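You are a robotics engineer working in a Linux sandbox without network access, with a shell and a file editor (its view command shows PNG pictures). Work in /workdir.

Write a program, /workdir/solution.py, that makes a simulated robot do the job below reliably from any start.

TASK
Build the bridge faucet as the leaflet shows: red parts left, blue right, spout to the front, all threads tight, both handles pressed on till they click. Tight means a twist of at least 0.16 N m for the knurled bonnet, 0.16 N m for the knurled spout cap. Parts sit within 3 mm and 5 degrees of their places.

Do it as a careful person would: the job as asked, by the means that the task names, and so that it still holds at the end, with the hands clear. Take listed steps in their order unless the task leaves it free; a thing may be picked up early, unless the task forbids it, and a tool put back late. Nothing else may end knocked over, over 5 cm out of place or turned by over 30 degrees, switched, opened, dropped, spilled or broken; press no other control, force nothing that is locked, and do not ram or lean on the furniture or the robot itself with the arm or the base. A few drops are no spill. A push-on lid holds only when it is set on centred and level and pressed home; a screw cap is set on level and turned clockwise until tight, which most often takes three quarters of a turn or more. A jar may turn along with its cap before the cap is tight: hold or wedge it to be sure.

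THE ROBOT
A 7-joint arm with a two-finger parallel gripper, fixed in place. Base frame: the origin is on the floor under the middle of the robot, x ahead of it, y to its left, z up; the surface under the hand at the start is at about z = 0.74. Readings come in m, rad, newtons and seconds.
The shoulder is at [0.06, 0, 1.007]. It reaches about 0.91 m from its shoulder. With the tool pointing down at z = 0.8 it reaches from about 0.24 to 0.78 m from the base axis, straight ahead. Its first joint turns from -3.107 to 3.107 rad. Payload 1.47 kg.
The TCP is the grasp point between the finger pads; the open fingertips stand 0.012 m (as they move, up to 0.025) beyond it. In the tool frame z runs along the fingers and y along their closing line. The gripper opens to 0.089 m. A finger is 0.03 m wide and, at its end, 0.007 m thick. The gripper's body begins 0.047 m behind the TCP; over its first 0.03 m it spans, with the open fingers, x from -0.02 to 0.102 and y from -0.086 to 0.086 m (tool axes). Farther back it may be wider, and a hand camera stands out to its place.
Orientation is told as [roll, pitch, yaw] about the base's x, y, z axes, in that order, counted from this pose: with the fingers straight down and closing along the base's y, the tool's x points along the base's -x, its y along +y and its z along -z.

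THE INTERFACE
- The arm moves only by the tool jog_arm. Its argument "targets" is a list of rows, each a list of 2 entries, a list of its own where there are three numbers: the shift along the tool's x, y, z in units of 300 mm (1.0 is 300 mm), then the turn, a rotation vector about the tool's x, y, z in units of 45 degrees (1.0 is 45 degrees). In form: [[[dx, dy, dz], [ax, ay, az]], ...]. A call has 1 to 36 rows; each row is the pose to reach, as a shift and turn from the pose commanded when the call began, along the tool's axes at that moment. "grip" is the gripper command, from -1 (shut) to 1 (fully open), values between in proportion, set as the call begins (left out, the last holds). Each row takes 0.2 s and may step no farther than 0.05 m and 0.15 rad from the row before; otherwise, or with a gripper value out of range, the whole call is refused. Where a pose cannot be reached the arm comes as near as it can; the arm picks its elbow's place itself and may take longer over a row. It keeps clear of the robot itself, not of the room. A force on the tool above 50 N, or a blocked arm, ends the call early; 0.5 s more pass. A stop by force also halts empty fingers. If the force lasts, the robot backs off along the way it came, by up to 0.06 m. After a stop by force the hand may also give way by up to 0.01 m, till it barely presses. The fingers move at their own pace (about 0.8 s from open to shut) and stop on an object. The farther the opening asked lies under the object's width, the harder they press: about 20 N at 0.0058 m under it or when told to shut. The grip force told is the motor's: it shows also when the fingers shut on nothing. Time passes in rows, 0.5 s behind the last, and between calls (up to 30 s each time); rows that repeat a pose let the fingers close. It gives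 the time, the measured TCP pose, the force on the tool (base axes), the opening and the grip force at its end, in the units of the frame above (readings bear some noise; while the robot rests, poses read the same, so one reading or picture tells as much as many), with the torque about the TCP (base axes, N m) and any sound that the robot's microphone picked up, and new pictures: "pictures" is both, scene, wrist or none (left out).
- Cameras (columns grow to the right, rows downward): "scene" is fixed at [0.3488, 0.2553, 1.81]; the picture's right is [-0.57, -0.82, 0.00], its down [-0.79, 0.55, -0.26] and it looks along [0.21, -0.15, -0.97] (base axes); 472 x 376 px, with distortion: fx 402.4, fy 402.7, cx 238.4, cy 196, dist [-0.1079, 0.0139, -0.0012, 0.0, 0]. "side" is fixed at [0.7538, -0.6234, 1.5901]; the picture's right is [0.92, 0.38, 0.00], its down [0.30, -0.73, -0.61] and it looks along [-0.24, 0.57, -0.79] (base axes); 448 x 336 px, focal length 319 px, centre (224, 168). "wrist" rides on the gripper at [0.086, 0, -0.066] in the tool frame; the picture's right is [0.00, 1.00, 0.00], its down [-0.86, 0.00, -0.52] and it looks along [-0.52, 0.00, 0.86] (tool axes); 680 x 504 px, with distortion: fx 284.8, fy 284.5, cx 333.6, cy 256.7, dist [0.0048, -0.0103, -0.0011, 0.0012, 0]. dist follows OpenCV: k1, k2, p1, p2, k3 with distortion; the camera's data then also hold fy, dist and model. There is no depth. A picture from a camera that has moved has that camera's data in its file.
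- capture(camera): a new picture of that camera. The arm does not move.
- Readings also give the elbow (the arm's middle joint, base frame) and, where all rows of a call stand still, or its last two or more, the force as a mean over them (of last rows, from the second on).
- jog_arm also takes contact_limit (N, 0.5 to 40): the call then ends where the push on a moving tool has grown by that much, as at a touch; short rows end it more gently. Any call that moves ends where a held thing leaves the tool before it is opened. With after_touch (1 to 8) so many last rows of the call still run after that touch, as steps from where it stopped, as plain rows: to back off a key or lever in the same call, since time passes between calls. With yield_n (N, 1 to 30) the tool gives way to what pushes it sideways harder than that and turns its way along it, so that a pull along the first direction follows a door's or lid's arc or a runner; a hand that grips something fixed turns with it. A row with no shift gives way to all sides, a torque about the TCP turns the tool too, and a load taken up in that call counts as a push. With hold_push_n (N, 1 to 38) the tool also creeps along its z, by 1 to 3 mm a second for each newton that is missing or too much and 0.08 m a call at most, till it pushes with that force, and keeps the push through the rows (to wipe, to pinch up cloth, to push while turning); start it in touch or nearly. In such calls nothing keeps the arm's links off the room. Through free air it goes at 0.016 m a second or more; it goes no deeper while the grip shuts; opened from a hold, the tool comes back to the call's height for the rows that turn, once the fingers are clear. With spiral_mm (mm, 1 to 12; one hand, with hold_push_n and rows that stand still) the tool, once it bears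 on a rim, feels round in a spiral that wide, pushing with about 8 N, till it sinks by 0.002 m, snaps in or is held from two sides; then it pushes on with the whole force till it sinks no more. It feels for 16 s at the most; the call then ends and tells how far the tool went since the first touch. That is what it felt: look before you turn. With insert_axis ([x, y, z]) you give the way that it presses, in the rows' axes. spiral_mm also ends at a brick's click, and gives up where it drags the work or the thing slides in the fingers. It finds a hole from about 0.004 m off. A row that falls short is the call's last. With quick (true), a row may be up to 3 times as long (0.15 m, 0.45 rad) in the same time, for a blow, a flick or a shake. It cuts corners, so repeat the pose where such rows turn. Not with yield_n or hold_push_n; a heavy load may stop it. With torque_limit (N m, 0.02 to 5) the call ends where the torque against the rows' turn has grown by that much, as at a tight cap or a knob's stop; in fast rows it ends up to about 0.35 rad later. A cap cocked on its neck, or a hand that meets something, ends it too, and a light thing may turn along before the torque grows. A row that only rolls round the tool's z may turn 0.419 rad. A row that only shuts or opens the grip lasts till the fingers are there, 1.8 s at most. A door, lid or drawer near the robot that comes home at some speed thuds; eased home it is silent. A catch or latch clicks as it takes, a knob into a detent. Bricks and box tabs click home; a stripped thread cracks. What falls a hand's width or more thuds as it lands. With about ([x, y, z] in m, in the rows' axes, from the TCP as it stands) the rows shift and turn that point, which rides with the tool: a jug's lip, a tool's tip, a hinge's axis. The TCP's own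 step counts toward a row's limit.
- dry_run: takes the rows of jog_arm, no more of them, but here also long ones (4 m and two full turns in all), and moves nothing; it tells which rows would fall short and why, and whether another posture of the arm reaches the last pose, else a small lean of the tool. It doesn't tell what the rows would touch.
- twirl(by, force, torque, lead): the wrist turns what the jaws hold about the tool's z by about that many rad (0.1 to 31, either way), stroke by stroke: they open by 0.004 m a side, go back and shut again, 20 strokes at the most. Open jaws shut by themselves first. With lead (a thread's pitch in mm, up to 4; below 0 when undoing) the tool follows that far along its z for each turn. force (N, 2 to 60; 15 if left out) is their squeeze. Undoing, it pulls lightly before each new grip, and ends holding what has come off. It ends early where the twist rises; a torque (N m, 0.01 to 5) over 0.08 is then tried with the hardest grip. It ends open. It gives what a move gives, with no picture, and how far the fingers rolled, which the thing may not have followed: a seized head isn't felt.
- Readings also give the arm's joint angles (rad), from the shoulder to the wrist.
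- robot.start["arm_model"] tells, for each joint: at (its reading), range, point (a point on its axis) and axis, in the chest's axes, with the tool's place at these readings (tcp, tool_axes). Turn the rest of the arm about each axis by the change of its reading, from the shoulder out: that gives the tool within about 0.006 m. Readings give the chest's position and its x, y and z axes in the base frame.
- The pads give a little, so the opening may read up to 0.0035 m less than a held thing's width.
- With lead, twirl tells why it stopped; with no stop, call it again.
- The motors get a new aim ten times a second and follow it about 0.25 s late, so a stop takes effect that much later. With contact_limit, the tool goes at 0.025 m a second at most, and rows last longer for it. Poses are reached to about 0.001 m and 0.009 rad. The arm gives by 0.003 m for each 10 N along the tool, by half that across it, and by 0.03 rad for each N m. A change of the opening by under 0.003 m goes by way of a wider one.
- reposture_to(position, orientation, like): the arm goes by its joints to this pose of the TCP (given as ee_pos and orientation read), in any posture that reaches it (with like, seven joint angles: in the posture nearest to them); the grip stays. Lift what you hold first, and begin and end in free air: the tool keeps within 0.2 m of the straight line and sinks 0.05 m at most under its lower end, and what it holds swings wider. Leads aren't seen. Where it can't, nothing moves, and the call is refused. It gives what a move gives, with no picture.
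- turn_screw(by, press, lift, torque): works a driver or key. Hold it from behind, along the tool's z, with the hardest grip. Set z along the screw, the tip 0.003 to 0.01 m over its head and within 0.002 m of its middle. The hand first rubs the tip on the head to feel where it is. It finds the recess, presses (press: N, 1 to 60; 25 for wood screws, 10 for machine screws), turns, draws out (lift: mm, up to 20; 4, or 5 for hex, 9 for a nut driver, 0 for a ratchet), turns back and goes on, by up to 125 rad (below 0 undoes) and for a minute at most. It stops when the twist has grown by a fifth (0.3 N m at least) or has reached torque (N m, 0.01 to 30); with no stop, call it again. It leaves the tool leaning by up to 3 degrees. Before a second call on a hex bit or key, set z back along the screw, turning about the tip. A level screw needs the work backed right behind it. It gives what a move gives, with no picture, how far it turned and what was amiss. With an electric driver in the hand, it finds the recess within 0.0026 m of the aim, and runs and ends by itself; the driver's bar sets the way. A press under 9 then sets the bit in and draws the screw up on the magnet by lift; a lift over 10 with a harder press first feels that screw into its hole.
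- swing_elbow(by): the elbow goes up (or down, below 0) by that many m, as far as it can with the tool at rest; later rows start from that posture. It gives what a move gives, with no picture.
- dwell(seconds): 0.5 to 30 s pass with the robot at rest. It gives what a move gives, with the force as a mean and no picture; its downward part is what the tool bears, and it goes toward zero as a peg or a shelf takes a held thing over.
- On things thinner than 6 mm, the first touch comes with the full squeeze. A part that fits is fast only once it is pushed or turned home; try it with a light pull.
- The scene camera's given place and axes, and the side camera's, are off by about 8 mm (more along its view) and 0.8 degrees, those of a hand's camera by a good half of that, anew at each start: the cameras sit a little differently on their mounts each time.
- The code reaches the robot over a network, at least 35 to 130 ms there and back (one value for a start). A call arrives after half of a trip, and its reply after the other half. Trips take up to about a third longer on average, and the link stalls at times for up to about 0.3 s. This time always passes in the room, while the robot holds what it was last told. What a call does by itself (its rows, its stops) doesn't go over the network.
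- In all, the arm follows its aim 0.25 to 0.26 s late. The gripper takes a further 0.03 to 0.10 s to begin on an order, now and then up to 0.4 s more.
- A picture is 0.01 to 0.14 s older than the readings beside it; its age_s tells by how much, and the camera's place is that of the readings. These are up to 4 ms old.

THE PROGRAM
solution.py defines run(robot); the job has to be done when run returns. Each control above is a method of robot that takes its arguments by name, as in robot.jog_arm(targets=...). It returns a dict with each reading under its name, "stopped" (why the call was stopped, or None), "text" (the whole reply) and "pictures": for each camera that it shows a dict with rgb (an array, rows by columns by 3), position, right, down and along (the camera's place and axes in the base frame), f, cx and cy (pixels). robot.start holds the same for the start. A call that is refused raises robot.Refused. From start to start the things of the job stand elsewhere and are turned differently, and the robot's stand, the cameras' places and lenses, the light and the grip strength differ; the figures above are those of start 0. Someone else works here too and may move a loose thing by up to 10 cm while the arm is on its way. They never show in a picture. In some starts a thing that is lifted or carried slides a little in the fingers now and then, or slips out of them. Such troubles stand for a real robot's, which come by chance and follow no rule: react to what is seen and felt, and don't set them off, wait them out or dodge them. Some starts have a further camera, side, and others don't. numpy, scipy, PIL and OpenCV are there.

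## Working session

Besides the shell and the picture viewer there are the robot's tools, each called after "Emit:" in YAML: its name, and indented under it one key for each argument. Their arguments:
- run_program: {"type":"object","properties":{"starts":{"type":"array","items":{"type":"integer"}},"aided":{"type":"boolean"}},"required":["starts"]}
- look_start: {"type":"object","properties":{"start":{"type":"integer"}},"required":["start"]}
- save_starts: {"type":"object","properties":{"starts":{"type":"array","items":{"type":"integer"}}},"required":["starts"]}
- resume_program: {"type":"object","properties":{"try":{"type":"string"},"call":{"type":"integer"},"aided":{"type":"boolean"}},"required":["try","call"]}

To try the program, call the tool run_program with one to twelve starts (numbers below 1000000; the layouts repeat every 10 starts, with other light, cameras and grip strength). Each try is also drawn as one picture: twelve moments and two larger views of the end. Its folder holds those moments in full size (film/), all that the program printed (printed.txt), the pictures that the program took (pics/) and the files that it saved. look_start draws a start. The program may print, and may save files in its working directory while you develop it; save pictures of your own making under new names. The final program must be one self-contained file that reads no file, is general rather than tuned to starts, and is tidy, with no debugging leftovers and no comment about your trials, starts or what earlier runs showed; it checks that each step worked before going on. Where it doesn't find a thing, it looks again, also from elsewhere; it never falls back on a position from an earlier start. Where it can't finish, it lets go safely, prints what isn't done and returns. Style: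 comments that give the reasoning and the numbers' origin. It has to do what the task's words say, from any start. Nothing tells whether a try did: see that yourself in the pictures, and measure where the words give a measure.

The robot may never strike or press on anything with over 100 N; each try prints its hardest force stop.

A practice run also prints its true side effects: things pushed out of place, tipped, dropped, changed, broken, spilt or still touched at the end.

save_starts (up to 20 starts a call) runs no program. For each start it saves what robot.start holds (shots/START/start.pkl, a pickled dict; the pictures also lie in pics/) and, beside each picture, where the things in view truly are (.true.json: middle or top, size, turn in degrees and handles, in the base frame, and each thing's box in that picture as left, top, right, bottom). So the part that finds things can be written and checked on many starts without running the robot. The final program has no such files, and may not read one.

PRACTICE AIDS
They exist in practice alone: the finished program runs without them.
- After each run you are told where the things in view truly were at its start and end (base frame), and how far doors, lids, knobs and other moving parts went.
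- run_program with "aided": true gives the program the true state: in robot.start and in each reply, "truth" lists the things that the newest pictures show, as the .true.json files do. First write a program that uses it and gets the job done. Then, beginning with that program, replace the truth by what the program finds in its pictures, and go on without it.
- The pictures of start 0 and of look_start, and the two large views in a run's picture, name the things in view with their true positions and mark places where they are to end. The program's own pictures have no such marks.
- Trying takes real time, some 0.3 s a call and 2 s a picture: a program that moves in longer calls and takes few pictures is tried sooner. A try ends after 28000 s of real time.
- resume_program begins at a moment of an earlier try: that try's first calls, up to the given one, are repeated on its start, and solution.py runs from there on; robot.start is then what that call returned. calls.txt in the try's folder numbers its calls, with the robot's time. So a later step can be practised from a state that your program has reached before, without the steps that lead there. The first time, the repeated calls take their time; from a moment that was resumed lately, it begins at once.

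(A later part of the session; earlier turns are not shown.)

Emit:
run_program:
  starts: [1090,2091,3092,4093,5094,6095,7096,8097,9098,10099]
  aided: false

```text
start 1090: the program ran to its end; ended at 1518 s after 833 calls; force stops 0; side effects: none; picture: runs/034_start1090/film.png
truly, at the start (base frame, m): faucet body on its granite slab middle [0.67, 0.083, 0.829], turned 126.0 degrees; red cartridge middle [0.728, -0.282, 0.791], turned -109.0 degrees; blue cartridge middle [0.722, 0.309, 0.791], turned -99.0 degrees; porcelain collar middle [0.524, 0.306, 0.761], turned -34.0 degrees; swan neck spout middle [0.536, -0.272, 0.815], turned -19.0 degrees; knurled bonnet middle [0.478, 0.11, 0.757], turned 77.0 degrees; hot handle middle [0.667, 0.366, 0.769], turned 70.0 degrees; knurled bonnet middle [0.493, -0.116, 0.757], turned -78.0 degrees; cold handle middle [0.636, -0.386, 0.769], turned -114.0 degrees; knurled spout cap middle [0.423, 0.423, 0.752], turned 73.0 degrees; spout board middle [0.604, -0.303, 0.764], turned -109.0 degrees
truly, at the end (base frame, m): faucet body on its granite slab middle [0.67, 0.083, 0.829], turned 126.0 degrees; red cartridge middle [0.711, -0.011, 0.874], turned -80.0 degrees; blue cartridge middle [0.594, 0.151, 0.874], turned -103.0 degrees; porcelain collar middle [0.653, 0.07, 0.859], turned -63.0 degrees; swan neck spout middle [0.706, 0.11, 0.928], turned 126.0 degrees; knurled bonnet middle [0.711, -0.011, 0.864], turned 48.0 degrees; hot handle middle [0.711, -0.011, 0.908], turned 36.0 degrees; knurled bonnet middle [0.594, 0.151, 0.864], turned 14.0 degrees; cold handle middle [0.594, 0.151, 0.908], turned -54.0 degrees; knurled spout cap middle [0.652, 0.07, 0.925], turned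 160.0 degrees
spout cap: reposture_to was refused: it found no way there; nothing moved
The faucet is built.

start 2091: the program ran to its end; ended at 1396 s after 796 calls; force stops 0; side effects: none; picture: runs/034_start2091/film.png
truly, at the start (base frame, m): faucet body on its granite slab middle [0.483, -0.075, 0.829], turned -3.0 degrees; red cartridge middle [0.707, -0.281, 0.791], turned -99.0 degrees; blue cartridge middle [0.725, 0.229, 0.791], turned -87.0 degrees; porcelain collar middle [0.636, 0.291, 0.761], turned -26.0 degrees; swan neck spout middle [0.516, -0.303, 0.815], turned -9.0 degrees; knurled bonnet middle [0.546, 0.422, 0.763], turned 129.0 degrees; hot handle middle [0.662, 0.17, 0.769], turned -100.0 degrees; knurled bonnet middle [0.657, -0.289, 0.771], turned -78.0 degrees; cold handle middle [0.61, -0.382, 0.769], turned -99.0 degrees; knurled spout cap middle [0.516, 0.124, 0.758], turned -88.0 degrees; spout board middle [0.589, -0.323, 0.764], turned -99.0 degrees
truly, at the end (base frame, m): faucet body on its granite slab middle [0.484, -0.075, 0.829], turned -3.0 degrees; red cartridge middle [0.385, -0.047, 0.874], turned -79.0 degrees; blue cartridge middle [0.585, -0.059, 0.874], turned -109.0 degrees; porcelain collar middle [0.485, -0.053, 0.859], turned -72.0 degrees; swan neck spout middle [0.482, -0.12, 0.928], turned -3.0 degrees; knurled bonnet middle [0.585, -0.059, 0.864], turned 73.0 degrees; hot handle middle [0.385, -0.048, 0.908], turned -93.0 degrees; knurled bonnet middle [0.385, -0.048, 0.864], turned -61.0 degrees; cold handle middle [0.585, -0.059, 0.908], turned -94.0 degrees; knurled spout cap middle [0.485, -0.053, 0.925], turned 142.0 degrees
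The faucet is built.

start 3092: the program ran to its end; ended at 1559 s after 829 calls; force stops 0; side effects: none; picture: runs/034_start3092/film.png
truly, at the start (base frame, m): faucet body on its granite slab middle [0.493, -0.136, 0.829], turned 154.0 degrees; red cartridge middle [0.679, -0.377, 0.791], turned -101.0 degrees; blue cartridge middle [0.702, 0.176, 0.791], turned -101.0 degrees; porcelain collar middle [0.692, -0.062, 0.747], turned -66.0 degrees; swan neck spout middle [0.487, -0.393, 0.815], turned -11.0 degrees; knurled bonnet middle [0.567, 0.182, 0.771], turned -68.0 degrees; hot handle middle [0.767, 0.031, 0.755], turned -134.0 degrees; knurled bonnet middle [0.787, -0.162, 0.757], turned -178.0 degrees; cold handle middle [0.594, -0.467, 0.769], turned -18.0 degrees; knurled spout cap middle [0.645, 0.056, 0.758], turned 134.0 degrees; spout board middle [0.559, -0.415, 0.764], turned -101.0 degrees
truly, at the end (base frame, m): faucet body on its granite slab middle [0.493, -0.136, 0.829], turned 154.0 degrees; red cartridge middle [0.572, -0.2, 0.874], turned -101.0 degrees; blue cartridge middle [0.393, -0.111, 0.874], turned -128.0 degrees; porcelain collar middle [0.483, -0.155, 0.859], turned -86.0 degrees; swan neck spout middle [0.512, -0.095, 0.928], turned 154.0 degrees; knurled bonnet middle [0.572, -0.2, 0.864], turned -99.0 degrees; hot handle middle [0.572, -0.2, 0.908], turned 64.0 degrees; knurled bonnet middle [0.393, -0.111, 0.864], turned -15.0 degrees; cold handle middle [0.393, -0.111, 0.908], turned -26.0 degrees; knurled spout cap middle [0.483, -0.155, 0.925], turned 81.0 degrees
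left bonnet: it slipped in the fingers or out of them
The faucet is built.

start 4093: the program ran to its end; ended at 1406 s after 773 calls; force stops 0; side effects: none; picture: runs/034_start4093/film.png
truly, at the start (base frame, m): faucet body on its granite slab middle [0.613, 0.001, 0.829], turned -84.0 degrees; red cartridge middle [0.74, -0.296, 0.791], turned -105.0 degrees; blue cartridge middle [0.673, 0.28, 0.791], turned -97.0 degrees; porcelain collar middle [0.465, 0.045, 0.747], turned 38.0 degrees; swan neck spout middle [0.548, -0.299, 0.815], turned -15.0 degrees; knurled bonnet middle [0.512, 0.455, 0.771], turned 159.0 degrees; hot handle middle [0.66, 0.414, 0.769], turned 2.0 degrees; knurled bonnet middle [0.485, -0.31, 0.771], turned -150.0 degrees; cold handle middle [0.658, -0.362, 0.769], turned 126.0 degrees; knurled spout cap middle [0.739, 0.168, 0.758], turned -54.0 degrees
truly, at the end (base frame, m): faucet body on its granite slab middle [0.612, 0.001, 0.829], turned -84.0 degrees; red cartridge middle [0.622, 0.103, 0.874], turned -75.0 degrees; blue cartridge middle [0.645, -0.096, 0.874], turned -131.0 degrees; porcelain collar middle [0.633, 0.004, 0.859], turned 38.0 degrees; swan neck spout middle [0.567, -0.003, 0.928], turned -84.0 degrees; knurled bonnet middle [0.644, -0.096, 0.864], turned 110.0 degrees; hot handle middle [0.623, 0.103, 0.908], turned 6.0 degrees; knurled bonnet middle [0.623, 0.103, 0.864], turned 53.0 degrees; cold handle middle [0.644, -0.096, 0.908], turned -174.0 degrees; knurled spout cap middle [0.633, 0.004, 0.925], turned -82.0 degrees
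The faucet is built.

start 5094: the program ran to its end; ended at 1492 s after 831 calls; force stops 0; side effects: none; picture: runs/034_start5094/film.png
truly, at the start (base frame, m): faucet body on its granite slab middle [0.632, -0.165, 0.829], turned -88.0 degrees; red cartridge middle [0.744, -0.42, 0.791], turned -96.0 degrees; blue cartridge middle [0.73, 0.065, 0.791], turned -90.0 degrees; porcelain collar middle [0.473, -0.049, 0.747], turned 153.0 degrees; swan neck spout middle [0.555, -0.454, 0.815], turned -6.0 degrees; knurled bonnet middle [0.522, -0.212, 0.757], turned 103.0 degrees; hot handle middle [0.754, 0.157, 0.769], turned 102.0 degrees; knurled bonnet middle [0.737, -0.221, 0.757], turned 58.0 degrees; cold handle middle [0.637, -0.521, 0.769], turned 175.0 degrees; knurled spout cap middle [0.643, 0.266, 0.758], turned 87.0 degrees; collar board middle [0.62, 0.125, 0.753], turned -90.0 degrees
truly, at the end (base frame, m): faucet body on its granite slab middle [0.632, -0.165, 0.829], turned -88.0 degrees; red cartridge middle [0.65, -0.064, 0.874], turned -75.0 degrees; blue cartridge middle [0.657, -0.264, 0.874], turned -132.0 degrees; porcelain collar middle [0.654, -0.164, 0.859], turned 146.0 degrees; swan neck spout middle [0.587, -0.166, 0.928], turned -88.0 degrees; knurled bonnet middle [0.657, -0.264, 0.864], turned 110.0 degrees; hot handle middle [0.65, -0.064, 0.908], turned 92.0 degrees; knurled bonnet middle [0.65, -0.064, 0.864], turned 176.0 degrees; cold handle middle [0.657, -0.264, 0.908], turned -178.0 degrees; knurled spout cap middle [0.654, -0.164, 0.925], turned -1.0 degrees
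left bonnet: it is no longer there
The faucet is built.

start 6095: the program ran to its end; ended at 1474 s after 801 calls; force stops 0; side effects: none; picture: runs/034_start6095/film.png
truly, at the start (base frame, m): faucet body on its granite slab middle [0.64, -0.085, 0.829], turned -177.0 degrees; red cartridge middle [0.705, -0.246, 0.791], turned -94.0 degrees; blue cartridge middle [0.707, 0.301, 0.791], turned -97.0 degrees; porcelain collar middle [0.534, 0.066, 0.747], turned -16.0 degrees; swan neck spout middle [0.517, -0.287, 0.815], turned -4.0 degrees; knurled bonnet middle [0.72, 0.159, 0.759], turned 165.0 degrees; hot handle middle [0.649, 0.099, 0.755], turned -158.0 degrees; knurled bonnet middle [0.573, -0.206, 0.771], turned 79.0 degrees; cold handle middle [0.618, -0.356, 0.769], turned -94.0 degrees; knurled spout cap middle [0.736, 0.11, 0.758], turned -53.0 degrees
truly, at the end (base frame, m): faucet body on its granite slab middle [0.64, -0.085, 0.829], turned -177.0 degrees; red cartridge middle [0.741, -0.101, 0.874], turned -84.0 degrees; blue cartridge middle [0.541, -0.112, 0.874], turned -134.0 degrees; porcelain collar middle [0.641, -0.106, 0.859], turned -36.0 degrees; swan neck spout middle [0.638, -0.04, 0.928], turned -177.0 degrees; knurled bonnet middle [0.741, -0.101, 0.864], turned 86.0 degrees; hot handle middle [0.741, -0.101, 0.908], turned -87.0 degrees; knurled bonnet middle [0.541, -0.112, 0.864], turned 97.0 degrees; cold handle middle [0.541, -0.112, 0.908], turned -87.0 degrees; knurled spout cap middle [0.641, -0.107, 0.925], turned -139.0 degrees
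The faucet is built.

start 7096: the program ran to its end; ended at 1619 s after 940 calls; force stops 0; side effects: none; picture: runs/034_start7096/film.png
truly, at the start (base frame, m): faucet body on its granite slab middle [0.48, -0.012, 0.829], turned -105.0 degrees; red cartridge middle [0.739, -0.254, 0.791], turned -87.0 degrees; blue cartridge middle [0.712, 0.265, 0.791], turned -94.0 degrees; porcelain collar middle [0.698, 0.186, 0.747], turned 26.0 degrees; swan neck spout middle [0.557, -0.317, 0.815], turned 3.0 degrees; knurled bonnet middle [0.545, 0.438, 0.771], turned -129.0 degrees; hot handle middle [0.71, 0.387, 0.769], turned -66.0 degrees; knurled bonnet middle [0.67, -0.047, 0.757], turned -152.0 degrees; cold handle middle [0.657, -0.359, 0.769], turned 79.0 degrees; knurled spout cap middle [0.497, 0.247, 0.772], turned -118.0 degrees; collar board middle [0.606, 0.332, 0.753], turned -94.0 degrees
truly, at the end (base frame, m): faucet body on its granite slab middle [0.48, -0.012, 0.829], turned -105.0 degrees; red cartridge middle [0.526, 0.079, 0.874], turned -59.0 degrees; blue cartridge middle [0.476, -0.115, 0.874], turned -119.0 degrees; porcelain collar middle [0.502, -0.018, 0.859], turned -70.0 degrees; swan neck spout middle [0.437, -0.002, 0.928], turned -104.0 degrees; knurled bonnet middle [0.476, -0.115, 0.864], turned -176.0 degrees; hot handle middle [0.527, 0.079, 0.908], turned 166.0 degrees; knurled bonnet middle [0.527, 0.079, 0.864], turned -119.0 degrees; cold handle middle [0.476, -0.115, 0.908], turned 75.0 degrees; knurled spout cap middle [0.502, -0.018, 0.925], turned -137.0 degrees
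red handle: it keeps catching on the way to its seat
The faucet is built.

start 8097: the program ran to its end; ended at 1383 s after 793 calls; force stops 0; side effects: none; picture: runs/034_start8097/film.png
truly, at the start (base frame, m): faucet body on its granite slab middle [0.583, 0.007, 0.829], turned -124.0 degrees; red cartridge middle [0.698, -0.24, 0.791], turned -92.0 degrees; blue cartridge middle [0.721, 0.267, 0.791], turned -86.0 degrees; porcelain collar middle [0.527, 0.431, 0.761], turned -36.0 degrees; swan neck spout middle [0.511, -0.286, 0.815], turned -2.0 degrees; knurled bonnet middle [0.71, 0.402, 0.771], turned -29.0 degrees; hot handle middle [0.633, 0.376, 0.769], turned -86.0 degrees; knurled bonnet middle [0.66, -0.188, 0.771], turned 91.0 degrees; cold handle middle [0.628, -0.323, 0.769], turned 170.0 degrees; knurled spout cap middle [0.802, 0.272, 0.758], turned 78.0 degrees; spout board middle [0.586, -0.296, 0.764], turned -92.0 degrees
truly, at the end (base frame, m): faucet body on its granite slab middle [0.583, 0.007, 0.829], turned -124.0 degrees; red cartridge middle [0.657, 0.078, 0.874], turned -64.0 degrees; blue cartridge middle [0.546, -0.088, 0.874], turned -111.0 degrees; porcelain collar middle [0.601, -0.005, 0.859], turned -83.0 degrees; swan neck spout middle [0.546, 0.032, 0.928], turned -124.0 degrees; knurled bonnet middle [0.545, -0.088, 0.864], turned -55.0 degrees; hot handle middle [0.657, 0.078, 0.908], turned -124.0 degrees; knurled bonnet middle [0.657, 0.078, 0.864], turned 128.0 degrees; cold handle middle [0.545, -0.088, 0.908], turned -124.0 degrees; knurled spout cap middle [0.601, -0.005, 0.925], turned 64.0 degrees
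The faucet is built.

start 9098: the program ran to its end; ended at 1387 s after 789 calls; force stops 0; side effects: none; picture: runs/034_start9098/film.png
truly, at the start (base frame, m): faucet body on its granite slab middle [0.482, 0.045, 0.829], turned -8.0 degrees; red cartridge middle [0.681, -0.263, 0.791], turned -89.0 degrees; blue cartridge middle [0.717, 0.267, 0.791], turned -86.0 degrees; porcelain collar middle [0.817, 0.311, 0.747], turned -52.0 degrees; swan neck spout middle [0.497, -0.32, 0.815], turned 1.0 degrees; knurled bonnet middle [0.457, 0.313, 0.771], turned 34.0 degrees; hot handle middle [0.709, 0.331, 0.769], turned -133.0 degrees; knurled bonnet middle [0.538, -0.081, 0.757], turned -96.0 degrees; cold handle middle [0.604, -0.38, 0.769], turned -89.0 degrees; knurled spout cap middle [0.496, 0.474, 0.752], turned 74.0 degrees; spout board middle [0.572, -0.326, 0.764], turned -89.0 degrees
truly, at the end (base frame, m): faucet body on its granite slab middle [0.481, 0.045, 0.829], turned -8.0 degrees; red cartridge middle [0.385, 0.08, 0.874], turned -58.0 degrees; blue cartridge middle [0.583, 0.053, 0.874], turned -100.0 degrees; porcelain collar middle [0.484, 0.067, 0.859], turned -22.0 degrees; swan neck spout middle [0.475, 0.001, 0.928], turned -8.0 degrees; knurled bonnet middle [0.583, 0.053, 0.864], turned 14.0 degrees; hot handle middle [0.385, 0.081, 0.908], turned 172.0 degrees; knurled bonnet middle [0.385, 0.081, 0.864], turned -70.0 degrees; cold handle middle [0.583, 0.053, 0.908], turned -98.0 degrees; knurled spout cap middle [0.484, 0.067, 0.925], turned -128.0 degrees
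The faucet is built.

start 10099: the program ran to its end; ended at 1481 s after 801 calls; force stops 0; side effects: none; picture: runs/034_start10099/film.png
truly, at the start (base frame, m): faucet body on its granite slab middle [0.523, -0.133, 0.829], turned 158.0 degrees; red cartridge middle [0.695, -0.34, 0.791], turned -95.0 degrees; blue cartridge middle [0.709, 0.223, 0.791], turned -79.0 degrees; porcelain collar middle [0.496, 0.064, 0.747], turned -85.0 degrees; swan neck spout middle [0.506, -0.375, 0.815], turned -5.0 degrees; knurled bonnet middle [0.716, 0.078, 0.757], turned -87.0 degrees; hot handle middle [0.723, 0.297, 0.769], turned -95.0 degrees; knurled bonnet middle [0.599, -0.283, 0.771], turned 178.0 degrees; cold handle middle [0.607, -0.41, 0.769], turned -17.0 degrees; knurled spout cap middle [0.589, 0.053, 0.758], turned -130.0 degrees; collar board middle [0.59, 0.261, 0.753], turned -79.0 degrees
truly, at the end (base frame, m): faucet body on its granite slab middle [0.523, -0.133, 0.829], turned 158.0 degrees; red cartridge middle [0.607, -0.19, 0.874], turned -90.0 degrees; blue cartridge middle [0.422, -0.116, 0.874], turned -120.0 degrees; porcelain collar middle [0.514, -0.153, 0.859], turned -116.0 degrees; swan neck spout middle [0.539, -0.091, 0.928], turned 158.0 degrees; knurled bonnet middle [0.607, -0.19, 0.864], turned -104.0 degrees; hot handle middle [0.607, -0.19, 0.908], turned 158.0 degrees; knurled bonnet middle [0.422, -0.116, 0.864], turned -139.0 degrees; cold handle middle [0.422, -0.116, 0.908], turned 69.0 degrees; knurled spout cap middle [0.514, -0.153, 0.925], turned -57.0 degrees
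right bonnet: it slipped in the fingers or out of them
The faucet is built.
```

```bash
cd /workdir; cp solution.py tmp/solution_034.py; ls runs/034_start7096 runs/034_start7096/pics | head -30; sed -n '1,3p;200,204p' runs/034_start7096/calls.txt | cut -c1-400; grep -c -i snap runs/034_*/calls.txt
```

```text
runs/034_start7096:
calls.txt
film
film.png
pics
printed.txt
solution.py

runs/034_start7096/pics:
000_scene.json
000_scene.png
000_side.json
000_side.png
000_wrist.json
000_wrist.png
003_wrist.json
003_wrist.png
006_wrist.json
006_wrist.png
010_wrist.json
010_wrist.png
012_wrist.json
012_wrist.png
015_wrist.json
015_wrist.png
019_wrist.json
019_wrist.png
022_wrist.json
022_wrist.png
025_wrist.json
1 2.2 s reposture_to
2 4.4 s reposture_to
3 5.2 s jog_arm
200 397.7 s jog_arm
201 398.5 s jog_arm
202 399.3 s jog_arm
203 400.1 s jog_arm
204 400.9 s jog_arm
runs/034_start10099/calls.txt:0
runs/034_start1090/calls.txt:0
runs/034_start2091/calls.txt:0
runs/034_start3092/calls.txt:0
runs/034_start4093/calls.txt:0
runs/034_start5094/calls.txt:0
runs/034_start6095/calls.txt:0
runs/034_start7096/calls.txt:0
runs/034_start8097/calls.txt:0
runs/034_start9098/calls.txt:0
```

View /workdir/runs/034_start7096/film.png

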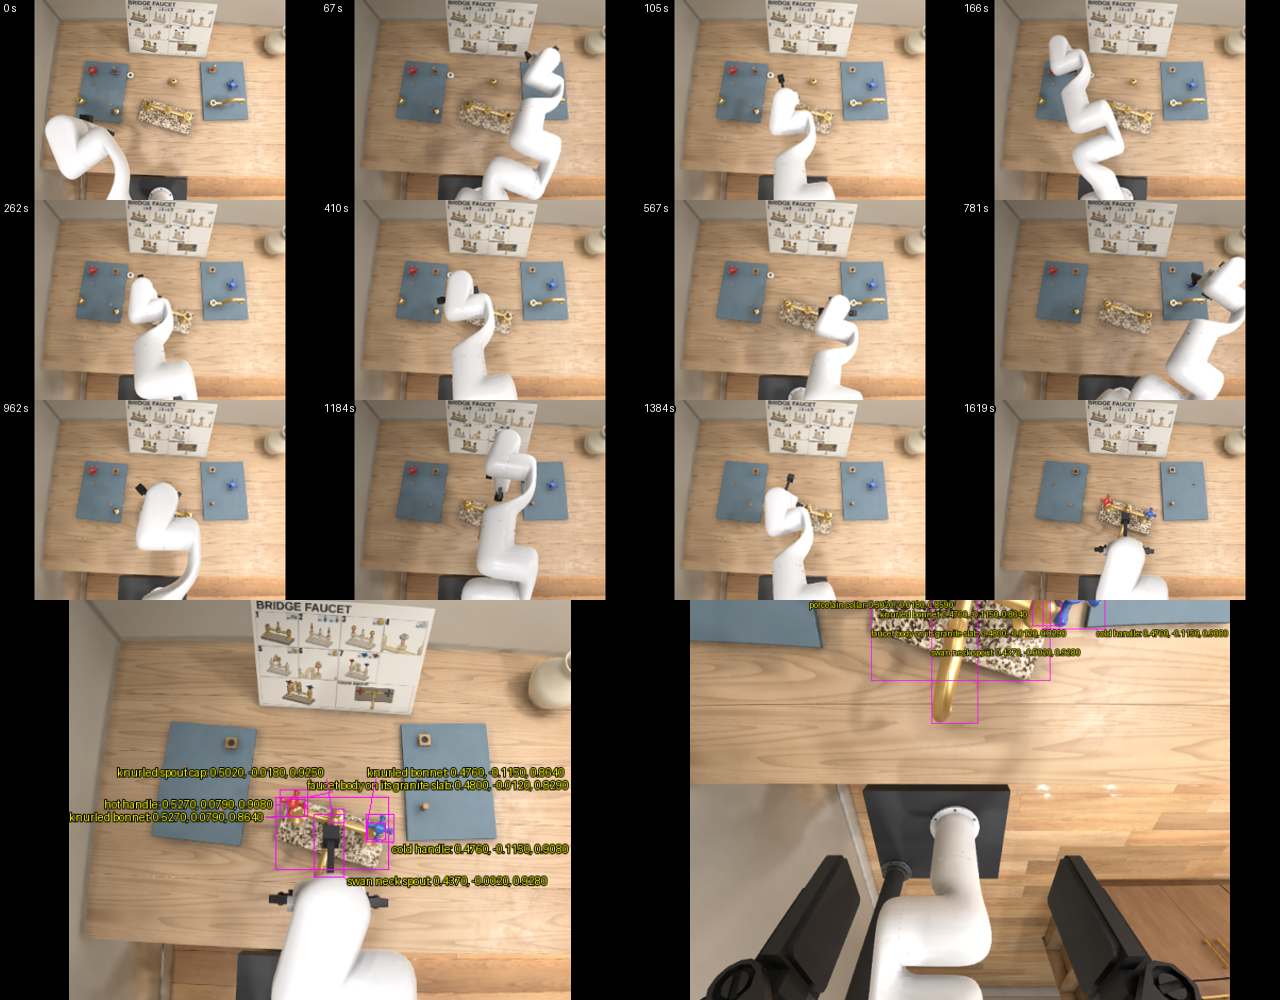

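```bash
cd /workdir && cat > tmp/strip.py <<'EOF'
import sys,glob,cv2,numpy as np
rows=[]
for a in sys.argv[1:]:
    r,idx=a.split(':'); fs=sorted(glob.glob(f'/workdir/runs/{r}/pics/*_wrist.png'))
    lo,hi=map(int,idx.split('-')); t=[]
    for i in range(lo,hi):
        im=cv2.resize(cv2.imread(fs[i]),(204,151),interpolation=cv2.INTER_AREA); cv2.putText(im,f"{r[9:]} {i} #{fs[i].split('/')[-1][:3]}",(2,12),0,.4,(0,0,255),1); t.append(im)
    t+=[t[0]*0]*(-len(t)%7); rows+=[np.hstack(t[i:i+7]) for i in range(0,len(t),7)]
cv2.imwrite('/workdir/tmp/m.png',np.vstack(rows))
EOF
python3 tmp/strip.py 034_start3092:29-43 034_start10099:45-59 034_start5094:29-43
```

```text
(no output)
```

View /workdir/tmp/m.png

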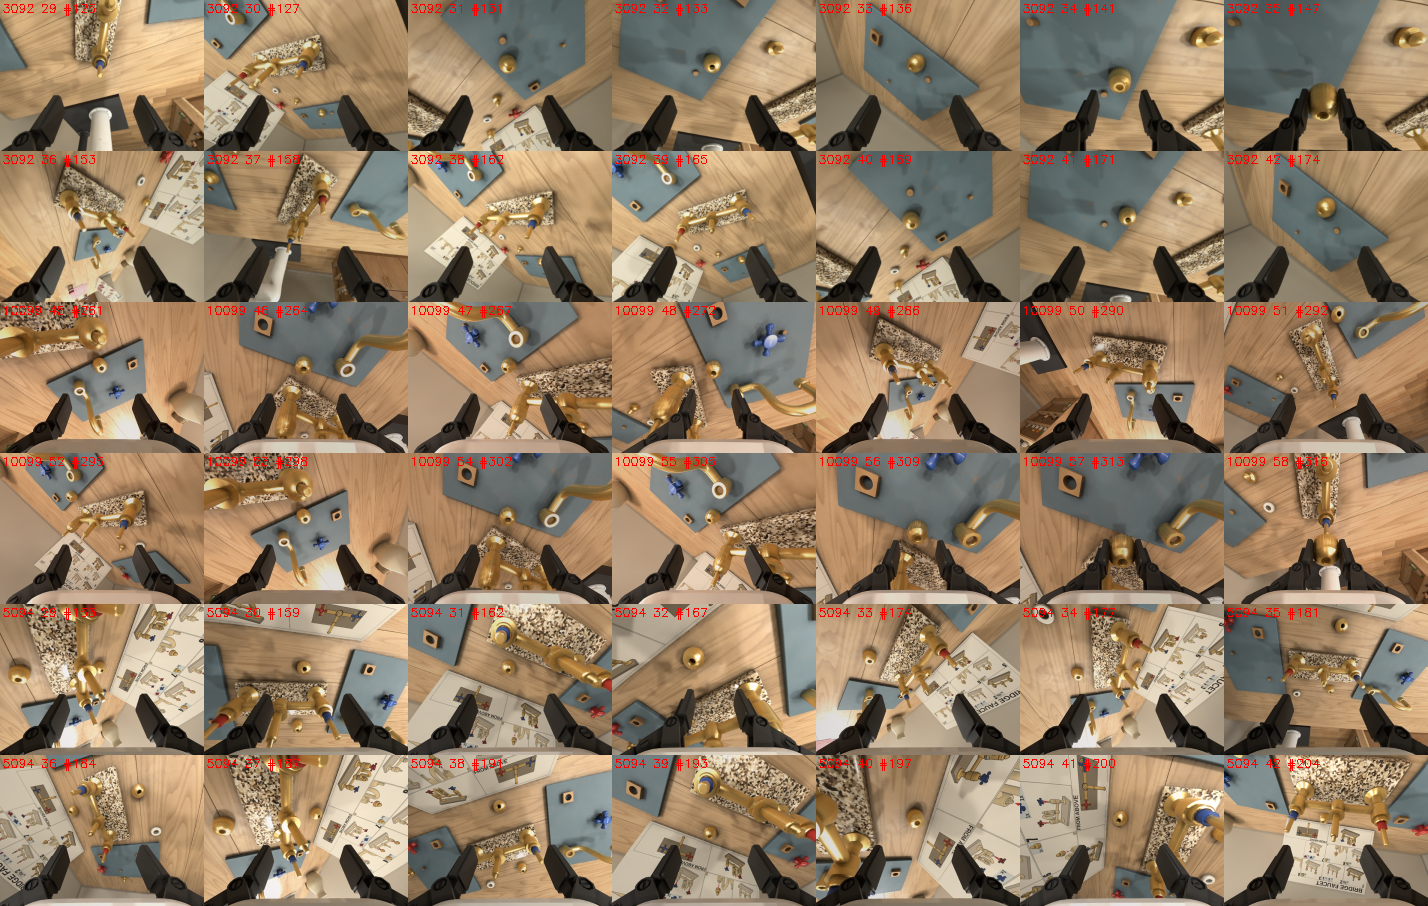

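Emit:
run_program:
  starts: [31410,27181,161802,57723,141424,73205,223606,86607,264578,69319]
  aided: false

```text
start 31410: the program ran to its end; ended at 1376 s after 765 calls; force stops 0; side effects: none; picture: runs/035_start31410/film.png
truly, at the start (base frame, m): faucet body on its granite slab middle [0.67, 0.083, 0.829], turned 126.0 degrees; red cartridge middle [0.728, -0.282, 0.791], turned -109.0 degrees; blue cartridge middle [0.722, 0.309, 0.791], turned -99.0 degrees; porcelain collar middle [0.524, 0.306, 0.761], turned -34.0 degrees; swan neck spout middle [0.536, -0.272, 0.815], turned -19.0 degrees; knurled bonnet middle [0.478, 0.11, 0.757], turned 77.0 degrees; hot handle middle [0.667, 0.366, 0.769], turned 70.0 degrees; knurled bonnet middle [0.493, -0.116, 0.757], turned -78.0 degrees; cold handle middle [0.636, -0.386, 0.769], turned -114.0 degrees; knurled spout cap middle [0.423, 0.423, 0.752], turned 73.0 degrees; collar board middle [0.623, 0.386, 0.753], turned -99.0 degrees
truly, at the end (base frame, m): faucet body on its granite slab middle [0.67, 0.083, 0.829], turned 126.0 degrees; red cartridge middle [0.711, -0.011, 0.874], turned -76.0 degrees; blue cartridge middle [0.594, 0.151, 0.874], turned -103.0 degrees; porcelain collar middle [0.652, 0.07, 0.859], turned -62.0 degrees; swan neck spout middle [0.706, 0.11, 0.928], turned 126.0 degrees; knurled bonnet middle [0.711, -0.011, 0.864], turned 51.0 degrees; hot handle middle [0.711, -0.011, 0.908], turned 35.0 degrees; knurled bonnet middle [0.594, 0.151, 0.864], turned 16.0 degrees; cold handle middle [0.594, 0.151, 0.908], turned -54.0 degrees; knurled spout cap middle [0.652, 0.07, 0.925], turned -40.0 degrees
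The faucet is built.

start 27181: the program ran to its end; ended at 1321 s after 736 calls; force stops 0; side effects: none; picture: runs/035_start27181/film.png
truly, at the start (base frame, m): faucet body on its granite slab middle [0.483, -0.075, 0.829], turned -3.0 degrees; red cartridge middle [0.707, -0.281, 0.791], turned -99.0 degrees; blue cartridge middle [0.725, 0.229, 0.791], turned -87.0 degrees; porcelain collar middle [0.636, 0.291, 0.761], turned -26.0 degrees; swan neck spout middle [0.516, -0.303, 0.815], turned -9.0 degrees; knurled bonnet middle [0.546, 0.422, 0.763], turned 129.0 degrees; hot handle middle [0.662, 0.17, 0.769], turned -100.0 degrees; knurled bonnet middle [0.657, -0.289, 0.771], turned -78.0 degrees; cold handle middle [0.61, -0.382, 0.769], turned -99.0 degrees; knurled spout cap middle [0.516, 0.124, 0.758], turned -88.0 degrees; collar board middle [0.612, 0.283, 0.753], turned -87.0 degrees
truly, at the end (base frame, m): faucet body on its granite slab middle [0.483, -0.075, 0.829], turned -3.0 degrees; red cartridge middle [0.385, -0.048, 0.874], turned -79.0 degrees; blue cartridge middle [0.584, -0.059, 0.874], turned -108.0 degrees; porcelain collar middle [0.484, -0.053, 0.859], turned -39.0 degrees; swan neck spout middle [0.481, -0.12, 0.928], turned -3.0 degrees; knurled bonnet middle [0.584, -0.059, 0.864], turned 70.0 degrees; hot handle middle [0.385, -0.048, 0.908], turned -93.0 degrees; knurled bonnet middle [0.385, -0.048, 0.864], turned -60.0 degrees; cold handle middle [0.584, -0.059, 0.908], turned -93.0 degrees; knurled spout cap middle [0.485, -0.053, 0.925], turned 144.0 degrees
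The faucet is built.

start 161802: the program ran to its end; ended at 1526 s after 834 calls; force stops 0; side effects: none; picture: runs/035_start161802/film.png
truly, at the start (base frame, m): faucet body on its granite slab middle [0.493, -0.136, 0.829], turned 154.0 degrees; red cartridge middle [0.679, -0.377, 0.791], turned -101.0 degrees; blue cartridge middle [0.702, 0.176, 0.791], turned -101.0 degrees; porcelain collar middle [0.692, -0.062, 0.747], turned -66.0 degrees; swan neck spout middle [0.487, -0.393, 0.815], turned -11.0 degrees; knurled bonnet middle [0.567, 0.182, 0.771], turned -68.0 degrees; hot handle middle [0.767, 0.031, 0.755], turned -134.0 degrees; knurled bonnet middle [0.787, -0.162, 0.757], turned -178.0 degrees; cold handle middle [0.594, -0.467, 0.769], turned -18.0 degrees; knurled spout cap middle [0.645, 0.056, 0.758], turned 134.0 degrees; spout board middle [0.559, -0.415, 0.764], turned -101.0 degrees
truly, at the end (base frame, m): faucet body on its granite slab middle [0.493, -0.136, 0.829], turned 153.0 degrees; red cartridge middle [0.572, -0.201, 0.874], turned -96.0 degrees; blue cartridge middle [0.394, -0.111, 0.874], turned -128.0 degrees; porcelain collar middle [0.483, -0.155, 0.859], turned -88.0 degrees; swan neck spout middle [0.514, -0.096, 0.928], turned 153.0 degrees; knurled bonnet middle [0.572, -0.2, 0.864], turned -87.0 degrees; hot handle middle [0.572, -0.2, 0.908], turned 63.0 degrees; knurled bonnet middle [0.393, -0.111, 0.864], turned -18.0 degrees; cold handle middle [0.393, -0.111, 0.908], turned -27.0 degrees; knurled spout cap middle [0.483, -0.156, 0.925], turned 157.0 degrees
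blue handle: it is no longer there
The faucet is built.

start 57723: the program ran to its end; ended at 1385 s after 801 calls; force stops 0; side effects: none; picture: runs/035_start57723/film.png
truly, at the start (base frame, m): faucet body on its granite slab middle [0.613, 0.001, 0.829], turned -84.0 degrees; red cartridge middle [0.74, -0.296, 0.791], turned -105.0 degrees; blue cartridge middle [0.673, 0.28, 0.791], turned -97.0 degrees; porcelain collar middle [0.465, 0.045, 0.747], turned 38.0 degrees; swan neck spout middle [0.548, -0.299, 0.815], turned -15.0 degrees; knurled bonnet middle [0.512, 0.455, 0.771], turned 159.0 degrees; hot handle middle [0.66, 0.414, 0.769], turned 2.0 degrees; knurled bonnet middle [0.485, -0.31, 0.771], turned -150.0 degrees; cold handle middle [0.658, -0.362, 0.769], turned 126.0 degrees; knurled spout cap middle [0.739, 0.168, 0.758], turned -54.0 degrees; collar board middle [0.571, 0.353, 0.753], turned -97.0 degrees
truly, at the end (base frame, m): faucet body on its granite slab middle [0.612, 0.001, 0.829], turned -84.0 degrees; red cartridge middle [0.624, 0.103, 0.874], turned -74.0 degrees; blue cartridge middle [0.645, -0.096, 0.874], turned -130.0 degrees; porcelain collar middle [0.634, 0.004, 0.859], turned 39.0 degrees; swan neck spout middle [0.568, -0.004, 0.928], turned -84.0 degrees; knurled bonnet middle [0.645, -0.096, 0.864], turned 113.0 degrees; hot handle middle [0.623, 0.103, 0.908], turned 6.0 degrees; knurled bonnet middle [0.623, 0.103, 0.864], turned 52.0 degrees; cold handle middle [0.645, -0.096, 0.908], turned -174.0 degrees; knurled spout cap middle [0.634, 0.003, 0.925], turned -81.0 degrees
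The faucet is built.

start 141424: the program ran to its end; ended at 1414 s after 815 calls; force stops 0; side effects: none; picture: runs/035_start141424/film.png
truly, at the start (base frame, m): faucet body on its granite slab middle [0.632, -0.165, 0.829], turned -88.0 degrees; red cartridge middle [0.744, -0.42, 0.791], turned -96.0 degrees; blue cartridge middle [0.73, 0.065, 0.791], turned -90.0 degrees; porcelain collar middle [0.473, -0.049, 0.747], turned 153.0 degrees; swan neck spout middle [0.554, -0.454, 0.815], turned -6.0 degrees; knurled bonnet middle [0.522, -0.212, 0.757], turned 103.0 degrees; hot handle middle [0.754, 0.157, 0.769], turned 102.0 degrees; knurled bonnet middle [0.737, -0.221, 0.757], turned 58.0 degrees; cold handle middle [0.637, -0.522, 0.769], turned 175.0 degrees; knurled spout cap middle [0.643, 0.266, 0.758], turned 87.0 degrees
truly, at the end (base frame, m): faucet body on its granite slab middle [0.632, -0.165, 0.829], turned -88.0 degrees; red cartridge middle [0.651, -0.065, 0.874], turned -78.0 degrees; blue cartridge middle [0.657, -0.264, 0.874], turned -124.0 degrees; porcelain collar middle [0.654, -0.164, 0.859], turned 146.0 degrees; swan neck spout middle [0.587, -0.166, 0.928], turned -89.0 degrees; knurled bonnet middle [0.657, -0.264, 0.864], turned 108.0 degrees; hot handle middle [0.651, -0.064, 0.908], turned 92.0 degrees; knurled bonnet middle [0.651, -0.064, 0.864], turned 13.0 degrees; cold handle middle [0.657, -0.264, 0.908], turned -178.0 degrees; knurled spout cap middle [0.654, -0.164, 0.925], turned -16.0 degrees
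spout cap: it slipped in the fingers or out of them
The faucet is built.

start 73205: the program ran to its end; ended at 1486 s after 831 calls; force stops 0; side effects: none; picture: runs/035_start73205/film.png
truly, at the start (base frame, m): faucet body on its granite slab middle [0.64, -0.085, 0.829], turned -177.0 degrees; red cartridge middle [0.705, -0.246, 0.791], turned -94.0 degrees; blue cartridge middle [0.707, 0.301, 0.791], turned -97.0 degrees; porcelain collar middle [0.534, 0.066, 0.747], turned -16.0 degrees; swan neck spout middle [0.517, -0.287, 0.815], turned -4.0 degrees; knurled bonnet middle [0.72, 0.159, 0.759], turned 165.0 degrees; hot handle middle [0.649, 0.099, 0.755], turned -158.0 degrees; knurled bonnet middle [0.573, -0.206, 0.771], turned 79.0 degrees; cold handle middle [0.618, -0.356, 0.769], turned -94.0 degrees; knurled spout cap middle [0.736, 0.11, 0.758], turned -54.0 degrees; collar board middle [0.605, 0.373, 0.753], turned -97.0 degrees
truly, at the end (base frame, m): faucet body on its granite slab middle [0.64, -0.085, 0.829], turned -177.0 degrees; red cartridge middle [0.741, -0.102, 0.874], turned -85.0 degrees; blue cartridge middle [0.542, -0.113, 0.874], turned -134.0 degrees; porcelain collar middle [0.641, -0.108, 0.859], turned -36.0 degrees; swan neck spout middle [0.637, -0.04, 0.928], turned -176.0 degrees; knurled bonnet middle [0.741, -0.102, 0.864], turned 31.0 degrees; hot handle middle [0.741, -0.102, 0.908], turned -86.0 degrees; knurled bonnet middle [0.541, -0.113, 0.864], turned 99.0 degrees; cold handle middle [0.541, -0.113, 0.908], turned -87.0 degrees; knurled spout cap middle [0.641, -0.107, 0.925], turned -124.0 degrees
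The faucet is built.

start 223606: the program ran to its end; ended at 1459 s after 813 calls; force stops 0; side effects: none; picture: runs/035_start223606/film.png
truly, at the start (base frame, m): faucet body on its granite slab middle [0.48, -0.012, 0.829], turned -105.0 degrees; red cartridge middle [0.739, -0.254, 0.791], turned -87.0 degrees; blue cartridge middle [0.712, 0.265, 0.791], turned -94.0 degrees; porcelain collar middle [0.698, 0.186, 0.747], turned 26.0 degrees; swan neck spout middle [0.557, -0.317, 0.815], turned 3.0 degrees; knurled bonnet middle [0.545, 0.438, 0.771], turned -129.0 degrees; hot handle middle [0.71, 0.387, 0.769], turned -66.0 degrees; knurled bonnet middle [0.67, -0.047, 0.757], turned -152.0 degrees; cold handle middle [0.657, -0.359, 0.769], turned 79.0 degrees; knurled spout cap middle [0.497, 0.247, 0.772], turned -118.0 degrees; spout board middle [0.632, -0.32, 0.764], turned -87.0 degrees
truly, at the end (base frame, m): faucet body on its granite slab middle [0.48, -0.012, 0.829], turned -105.0 degrees; red cartridge middle [0.526, 0.079, 0.874], turned -51.0 degrees; blue cartridge middle [0.476, -0.115, 0.874], turned 94.0 degrees; porcelain collar middle [0.501, -0.018, 0.859], turned -49.0 degrees; swan neck spout middle [0.437, 0.0, 0.928], turned -105.0 degrees; knurled bonnet middle [0.476, -0.115, 0.864], turned -176.0 degrees; hot handle middle [0.526, 0.079, 0.908], turned -105.0 degrees; knurled bonnet middle [0.526, 0.079, 0.864], turned -119.0 degrees; cold handle middle [0.476, -0.115, 0.908], turned 75.0 degrees; knurled spout cap middle [0.501, -0.018, 0.925], turned -137.0 degrees
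blue cartridge: it slipped in the fingers or out of them
The faucet is built.

start 86607: the program ran to its end; ended at 1423 s after 801 calls; force stops 0; side effects: none; picture: runs/035_start86607/film.png
truly, at the start (base frame, m): faucet body on its granite slab middle [0.583, 0.007, 0.829], turned -124.0 degrees; red cartridge middle [0.698, -0.24, 0.791], turned -92.0 degrees; blue cartridge middle [0.721, 0.268, 0.791], turned -86.0 degrees; porcelain collar middle [0.527, 0.431, 0.761], turned -36.0 degrees; swan neck spout middle [0.511, -0.286, 0.815], turned -2.0 degrees; knurled bonnet middle [0.71, 0.402, 0.771], turned -29.0 degrees; hot handle middle [0.633, 0.377, 0.769], turned -86.0 degrees; knurled bonnet middle [0.66, -0.188, 0.771], turned 91.0 degrees; cold handle middle [0.628, -0.323, 0.769], turned 170.0 degrees; knurled spout cap middle [0.802, 0.272, 0.758], turned 78.0 degrees
truly, at the end (base frame, m): faucet body on its granite slab middle [0.583, 0.007, 0.829], turned -124.0 degrees; red cartridge middle [0.657, 0.077, 0.874], turned -60.0 degrees; blue cartridge middle [0.546, -0.088, 0.874], turned -112.0 degrees; porcelain collar middle [0.601, -0.005, 0.859], turned -83.0 degrees; swan neck spout middle [0.546, 0.032, 0.928], turned -124.0 degrees; knurled bonnet middle [0.545, -0.088, 0.864], turned -54.0 degrees; hot handle middle [0.657, 0.078, 0.908], turned -124.0 degrees; knurled bonnet middle [0.657, 0.078, 0.864], turned 127.0 degrees; cold handle middle [0.545, -0.088, 0.908], turned -124.0 degrees; knurled spout cap middle [0.601, -0.005, 0.925], turned 64.0 degrees
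The faucet is built.

start 264578: the program ran to its end; ended at 1478 s after 779 calls; force stops 0; side effects: none; picture: runs/035_start264578/film.png
truly, at the start (base frame, m): faucet body on its granite slab middle [0.482, 0.045, 0.829], turned -8.0 degrees; red cartridge middle [0.681, -0.264, 0.791], turned -89.0 degrees; blue cartridge middle [0.717, 0.266, 0.791], turned -86.0 degrees; porcelain collar middle [0.817, 0.311, 0.747], turned -52.0 degrees; swan neck spout middle [0.497, -0.32, 0.815], turned 1.0 degrees; knurled bonnet middle [0.458, 0.312, 0.771], turned 34.0 degrees; hot handle middle [0.709, 0.331, 0.769], turned -133.0 degrees; knurled bonnet middle [0.538, -0.081, 0.757], turned -96.0 degrees; cold handle middle [0.603, -0.38, 0.769], turned -89.0 degrees; knurled spout cap middle [0.496, 0.474, 0.752], turned 74.0 degrees; spout board middle [0.572, -0.326, 0.764], turned -89.0 degrees
truly, at the end (base frame, m): faucet body on its granite slab middle [0.481, 0.045, 0.829], turned -8.0 degrees; red cartridge middle [0.386, 0.081, 0.874], turned -59.0 degrees; blue cartridge middle [0.584, 0.053, 0.874], turned -101.0 degrees; porcelain collar middle [0.484, 0.068, 0.859], turned -22.0 degrees; swan neck spout middle [0.475, 0.001, 0.928], turned -8.0 degrees; knurled bonnet middle [0.385, 0.081, 0.864], turned 18.0 degrees; hot handle middle [0.385, 0.081, 0.908], turned 172.0 degrees; knurled bonnet middle [0.583, 0.053, 0.864], turned -69.0 degrees; cold handle middle [0.583, 0.053, 0.908], turned -98.0 degrees; knurled spout cap middle [0.484, 0.067, 0.925], turned -102.0 degrees
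The faucet is built.

start 69319: the program ran to its end; ended at 1412 s after 759 calls; force stops 0; side effects: none; picture: runs/035_start69319/film.png
truly, at the start (base frame, m): faucet body on its granite slab middle [0.523, -0.133, 0.829], turned 158.0 degrees; red cartridge middle [0.695, -0.34, 0.791], turned -95.0 degrees; blue cartridge middle [0.709, 0.223, 0.791], turned -79.0 degrees; porcelain collar middle [0.496, 0.064, 0.747], turned -85.0 degrees; swan neck spout middle [0.506, -0.375, 0.815], turned -5.0 degrees; knurled bonnet middle [0.716, 0.078, 0.757], turned -87.0 degrees; hot handle middle [0.723, 0.297, 0.769], turned -95.0 degrees; knurled bonnet middle [0.599, -0.283, 0.771], turned 178.0 degrees; cold handle middle [0.607, -0.41, 0.769], turned -17.0 degrees; knurled spout cap middle [0.589, 0.053, 0.758], turned -130.0 degrees
truly, at the end (base frame, m): faucet body on its granite slab middle [0.523, -0.133, 0.829], turned 158.0 degrees; red cartridge middle [0.608, -0.19, 0.874], turned -89.0 degrees; blue cartridge middle [0.422, -0.117, 0.874], turned -120.0 degrees; porcelain collar middle [0.515, -0.154, 0.859], turned -115.0 degrees; swan neck spout middle [0.539, -0.091, 0.928], turned 159.0 degrees; knurled bonnet middle [0.422, -0.116, 0.864], turned -105.0 degrees; hot handle middle [0.608, -0.19, 0.908], turned 159.0 degrees; knurled bonnet middle [0.608, -0.19, 0.864], turned -166.0 degrees; cold handle middle [0.422, -0.116, 0.908], turned -22.0 degrees; knurled spout cap middle [0.515, -0.153, 0.925], turned -74.0 degrees
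The faucet is built.
```

```bash
cd /workdir; cat src/*.py | cmp - solution.py && cmp solution.py runs/035_start69319/solution.py && echo same; ls runs/035_start141424/pics/*_wrist.png | wc -l; python3 tmp/strip.py 035_start223606:22-36 035_start141424:86-100; python3 - <<'EOF'
import glob,cv2,numpy as np
t=[]
for d in sorted(glob.glob('/workdir/runs/035_*')):
    fs=sorted(glob.glob(d+'/pics/*_wrist.png')); im=cv2.resize(cv2.imread(fs[-2]),(285,211),interpolation=cv2.INTER_AREA); cv2.putText(im,d.split('start')[1],(2,14),0,.5,(0,0,255),1); t.append(im)
cv2.imwrite('/workdir/tmp/m2.png',np.vstack([np.hstack(t[:5]),np.hstack(t[5:])]))
EOF
```

```text
same
126
```

View /workdir/tmp/m.png

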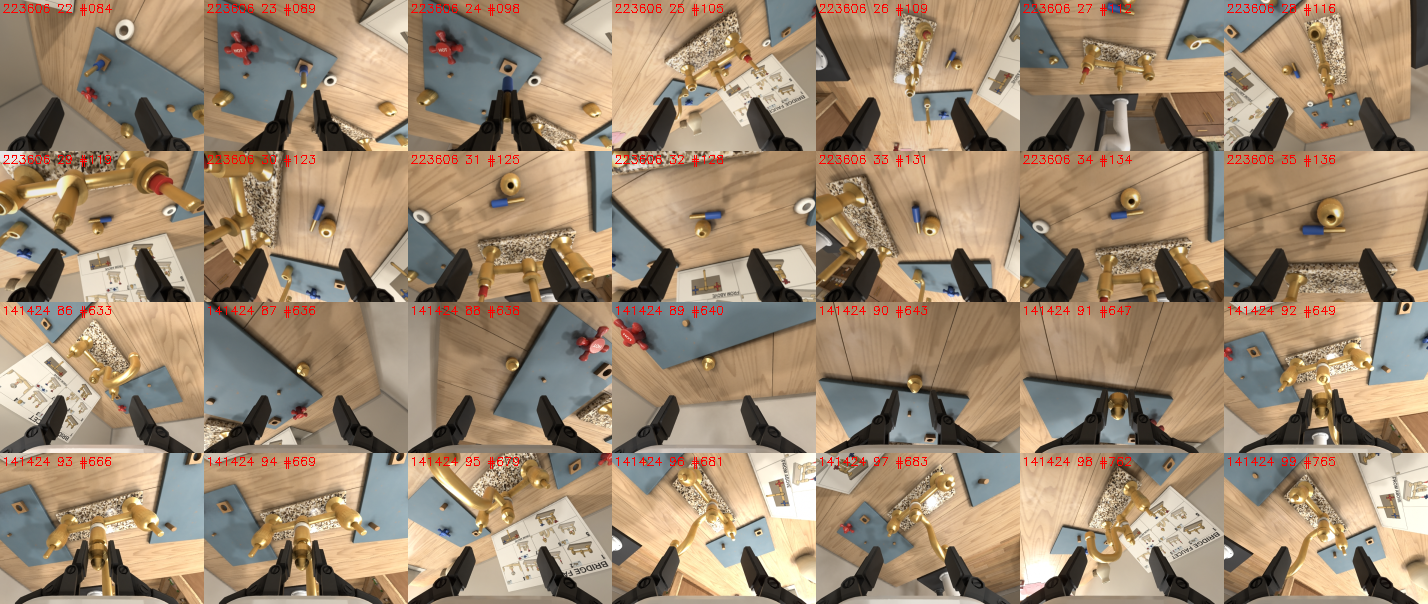

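View /workdir/tmp/m2.png

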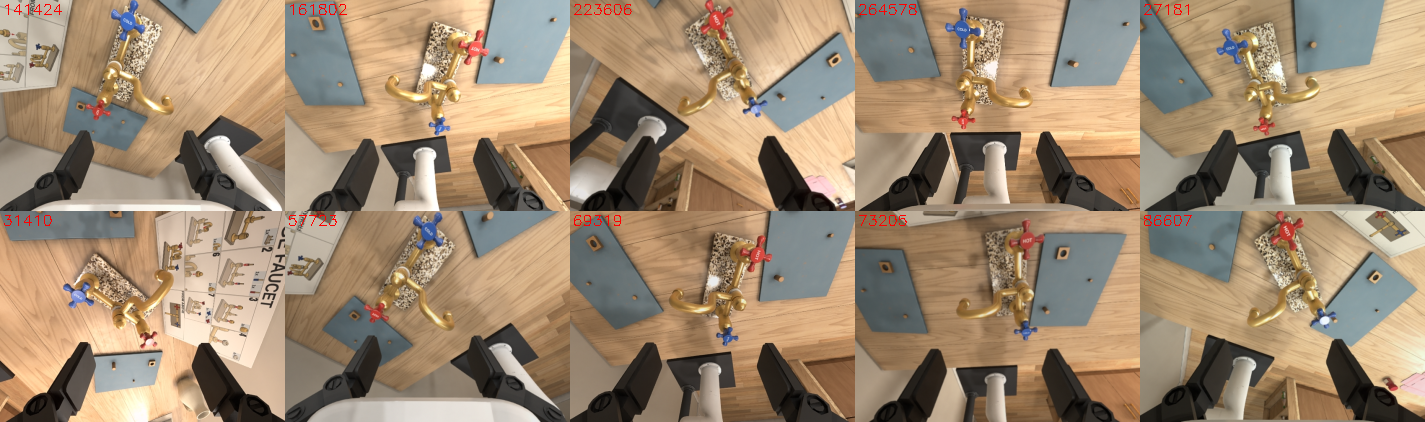

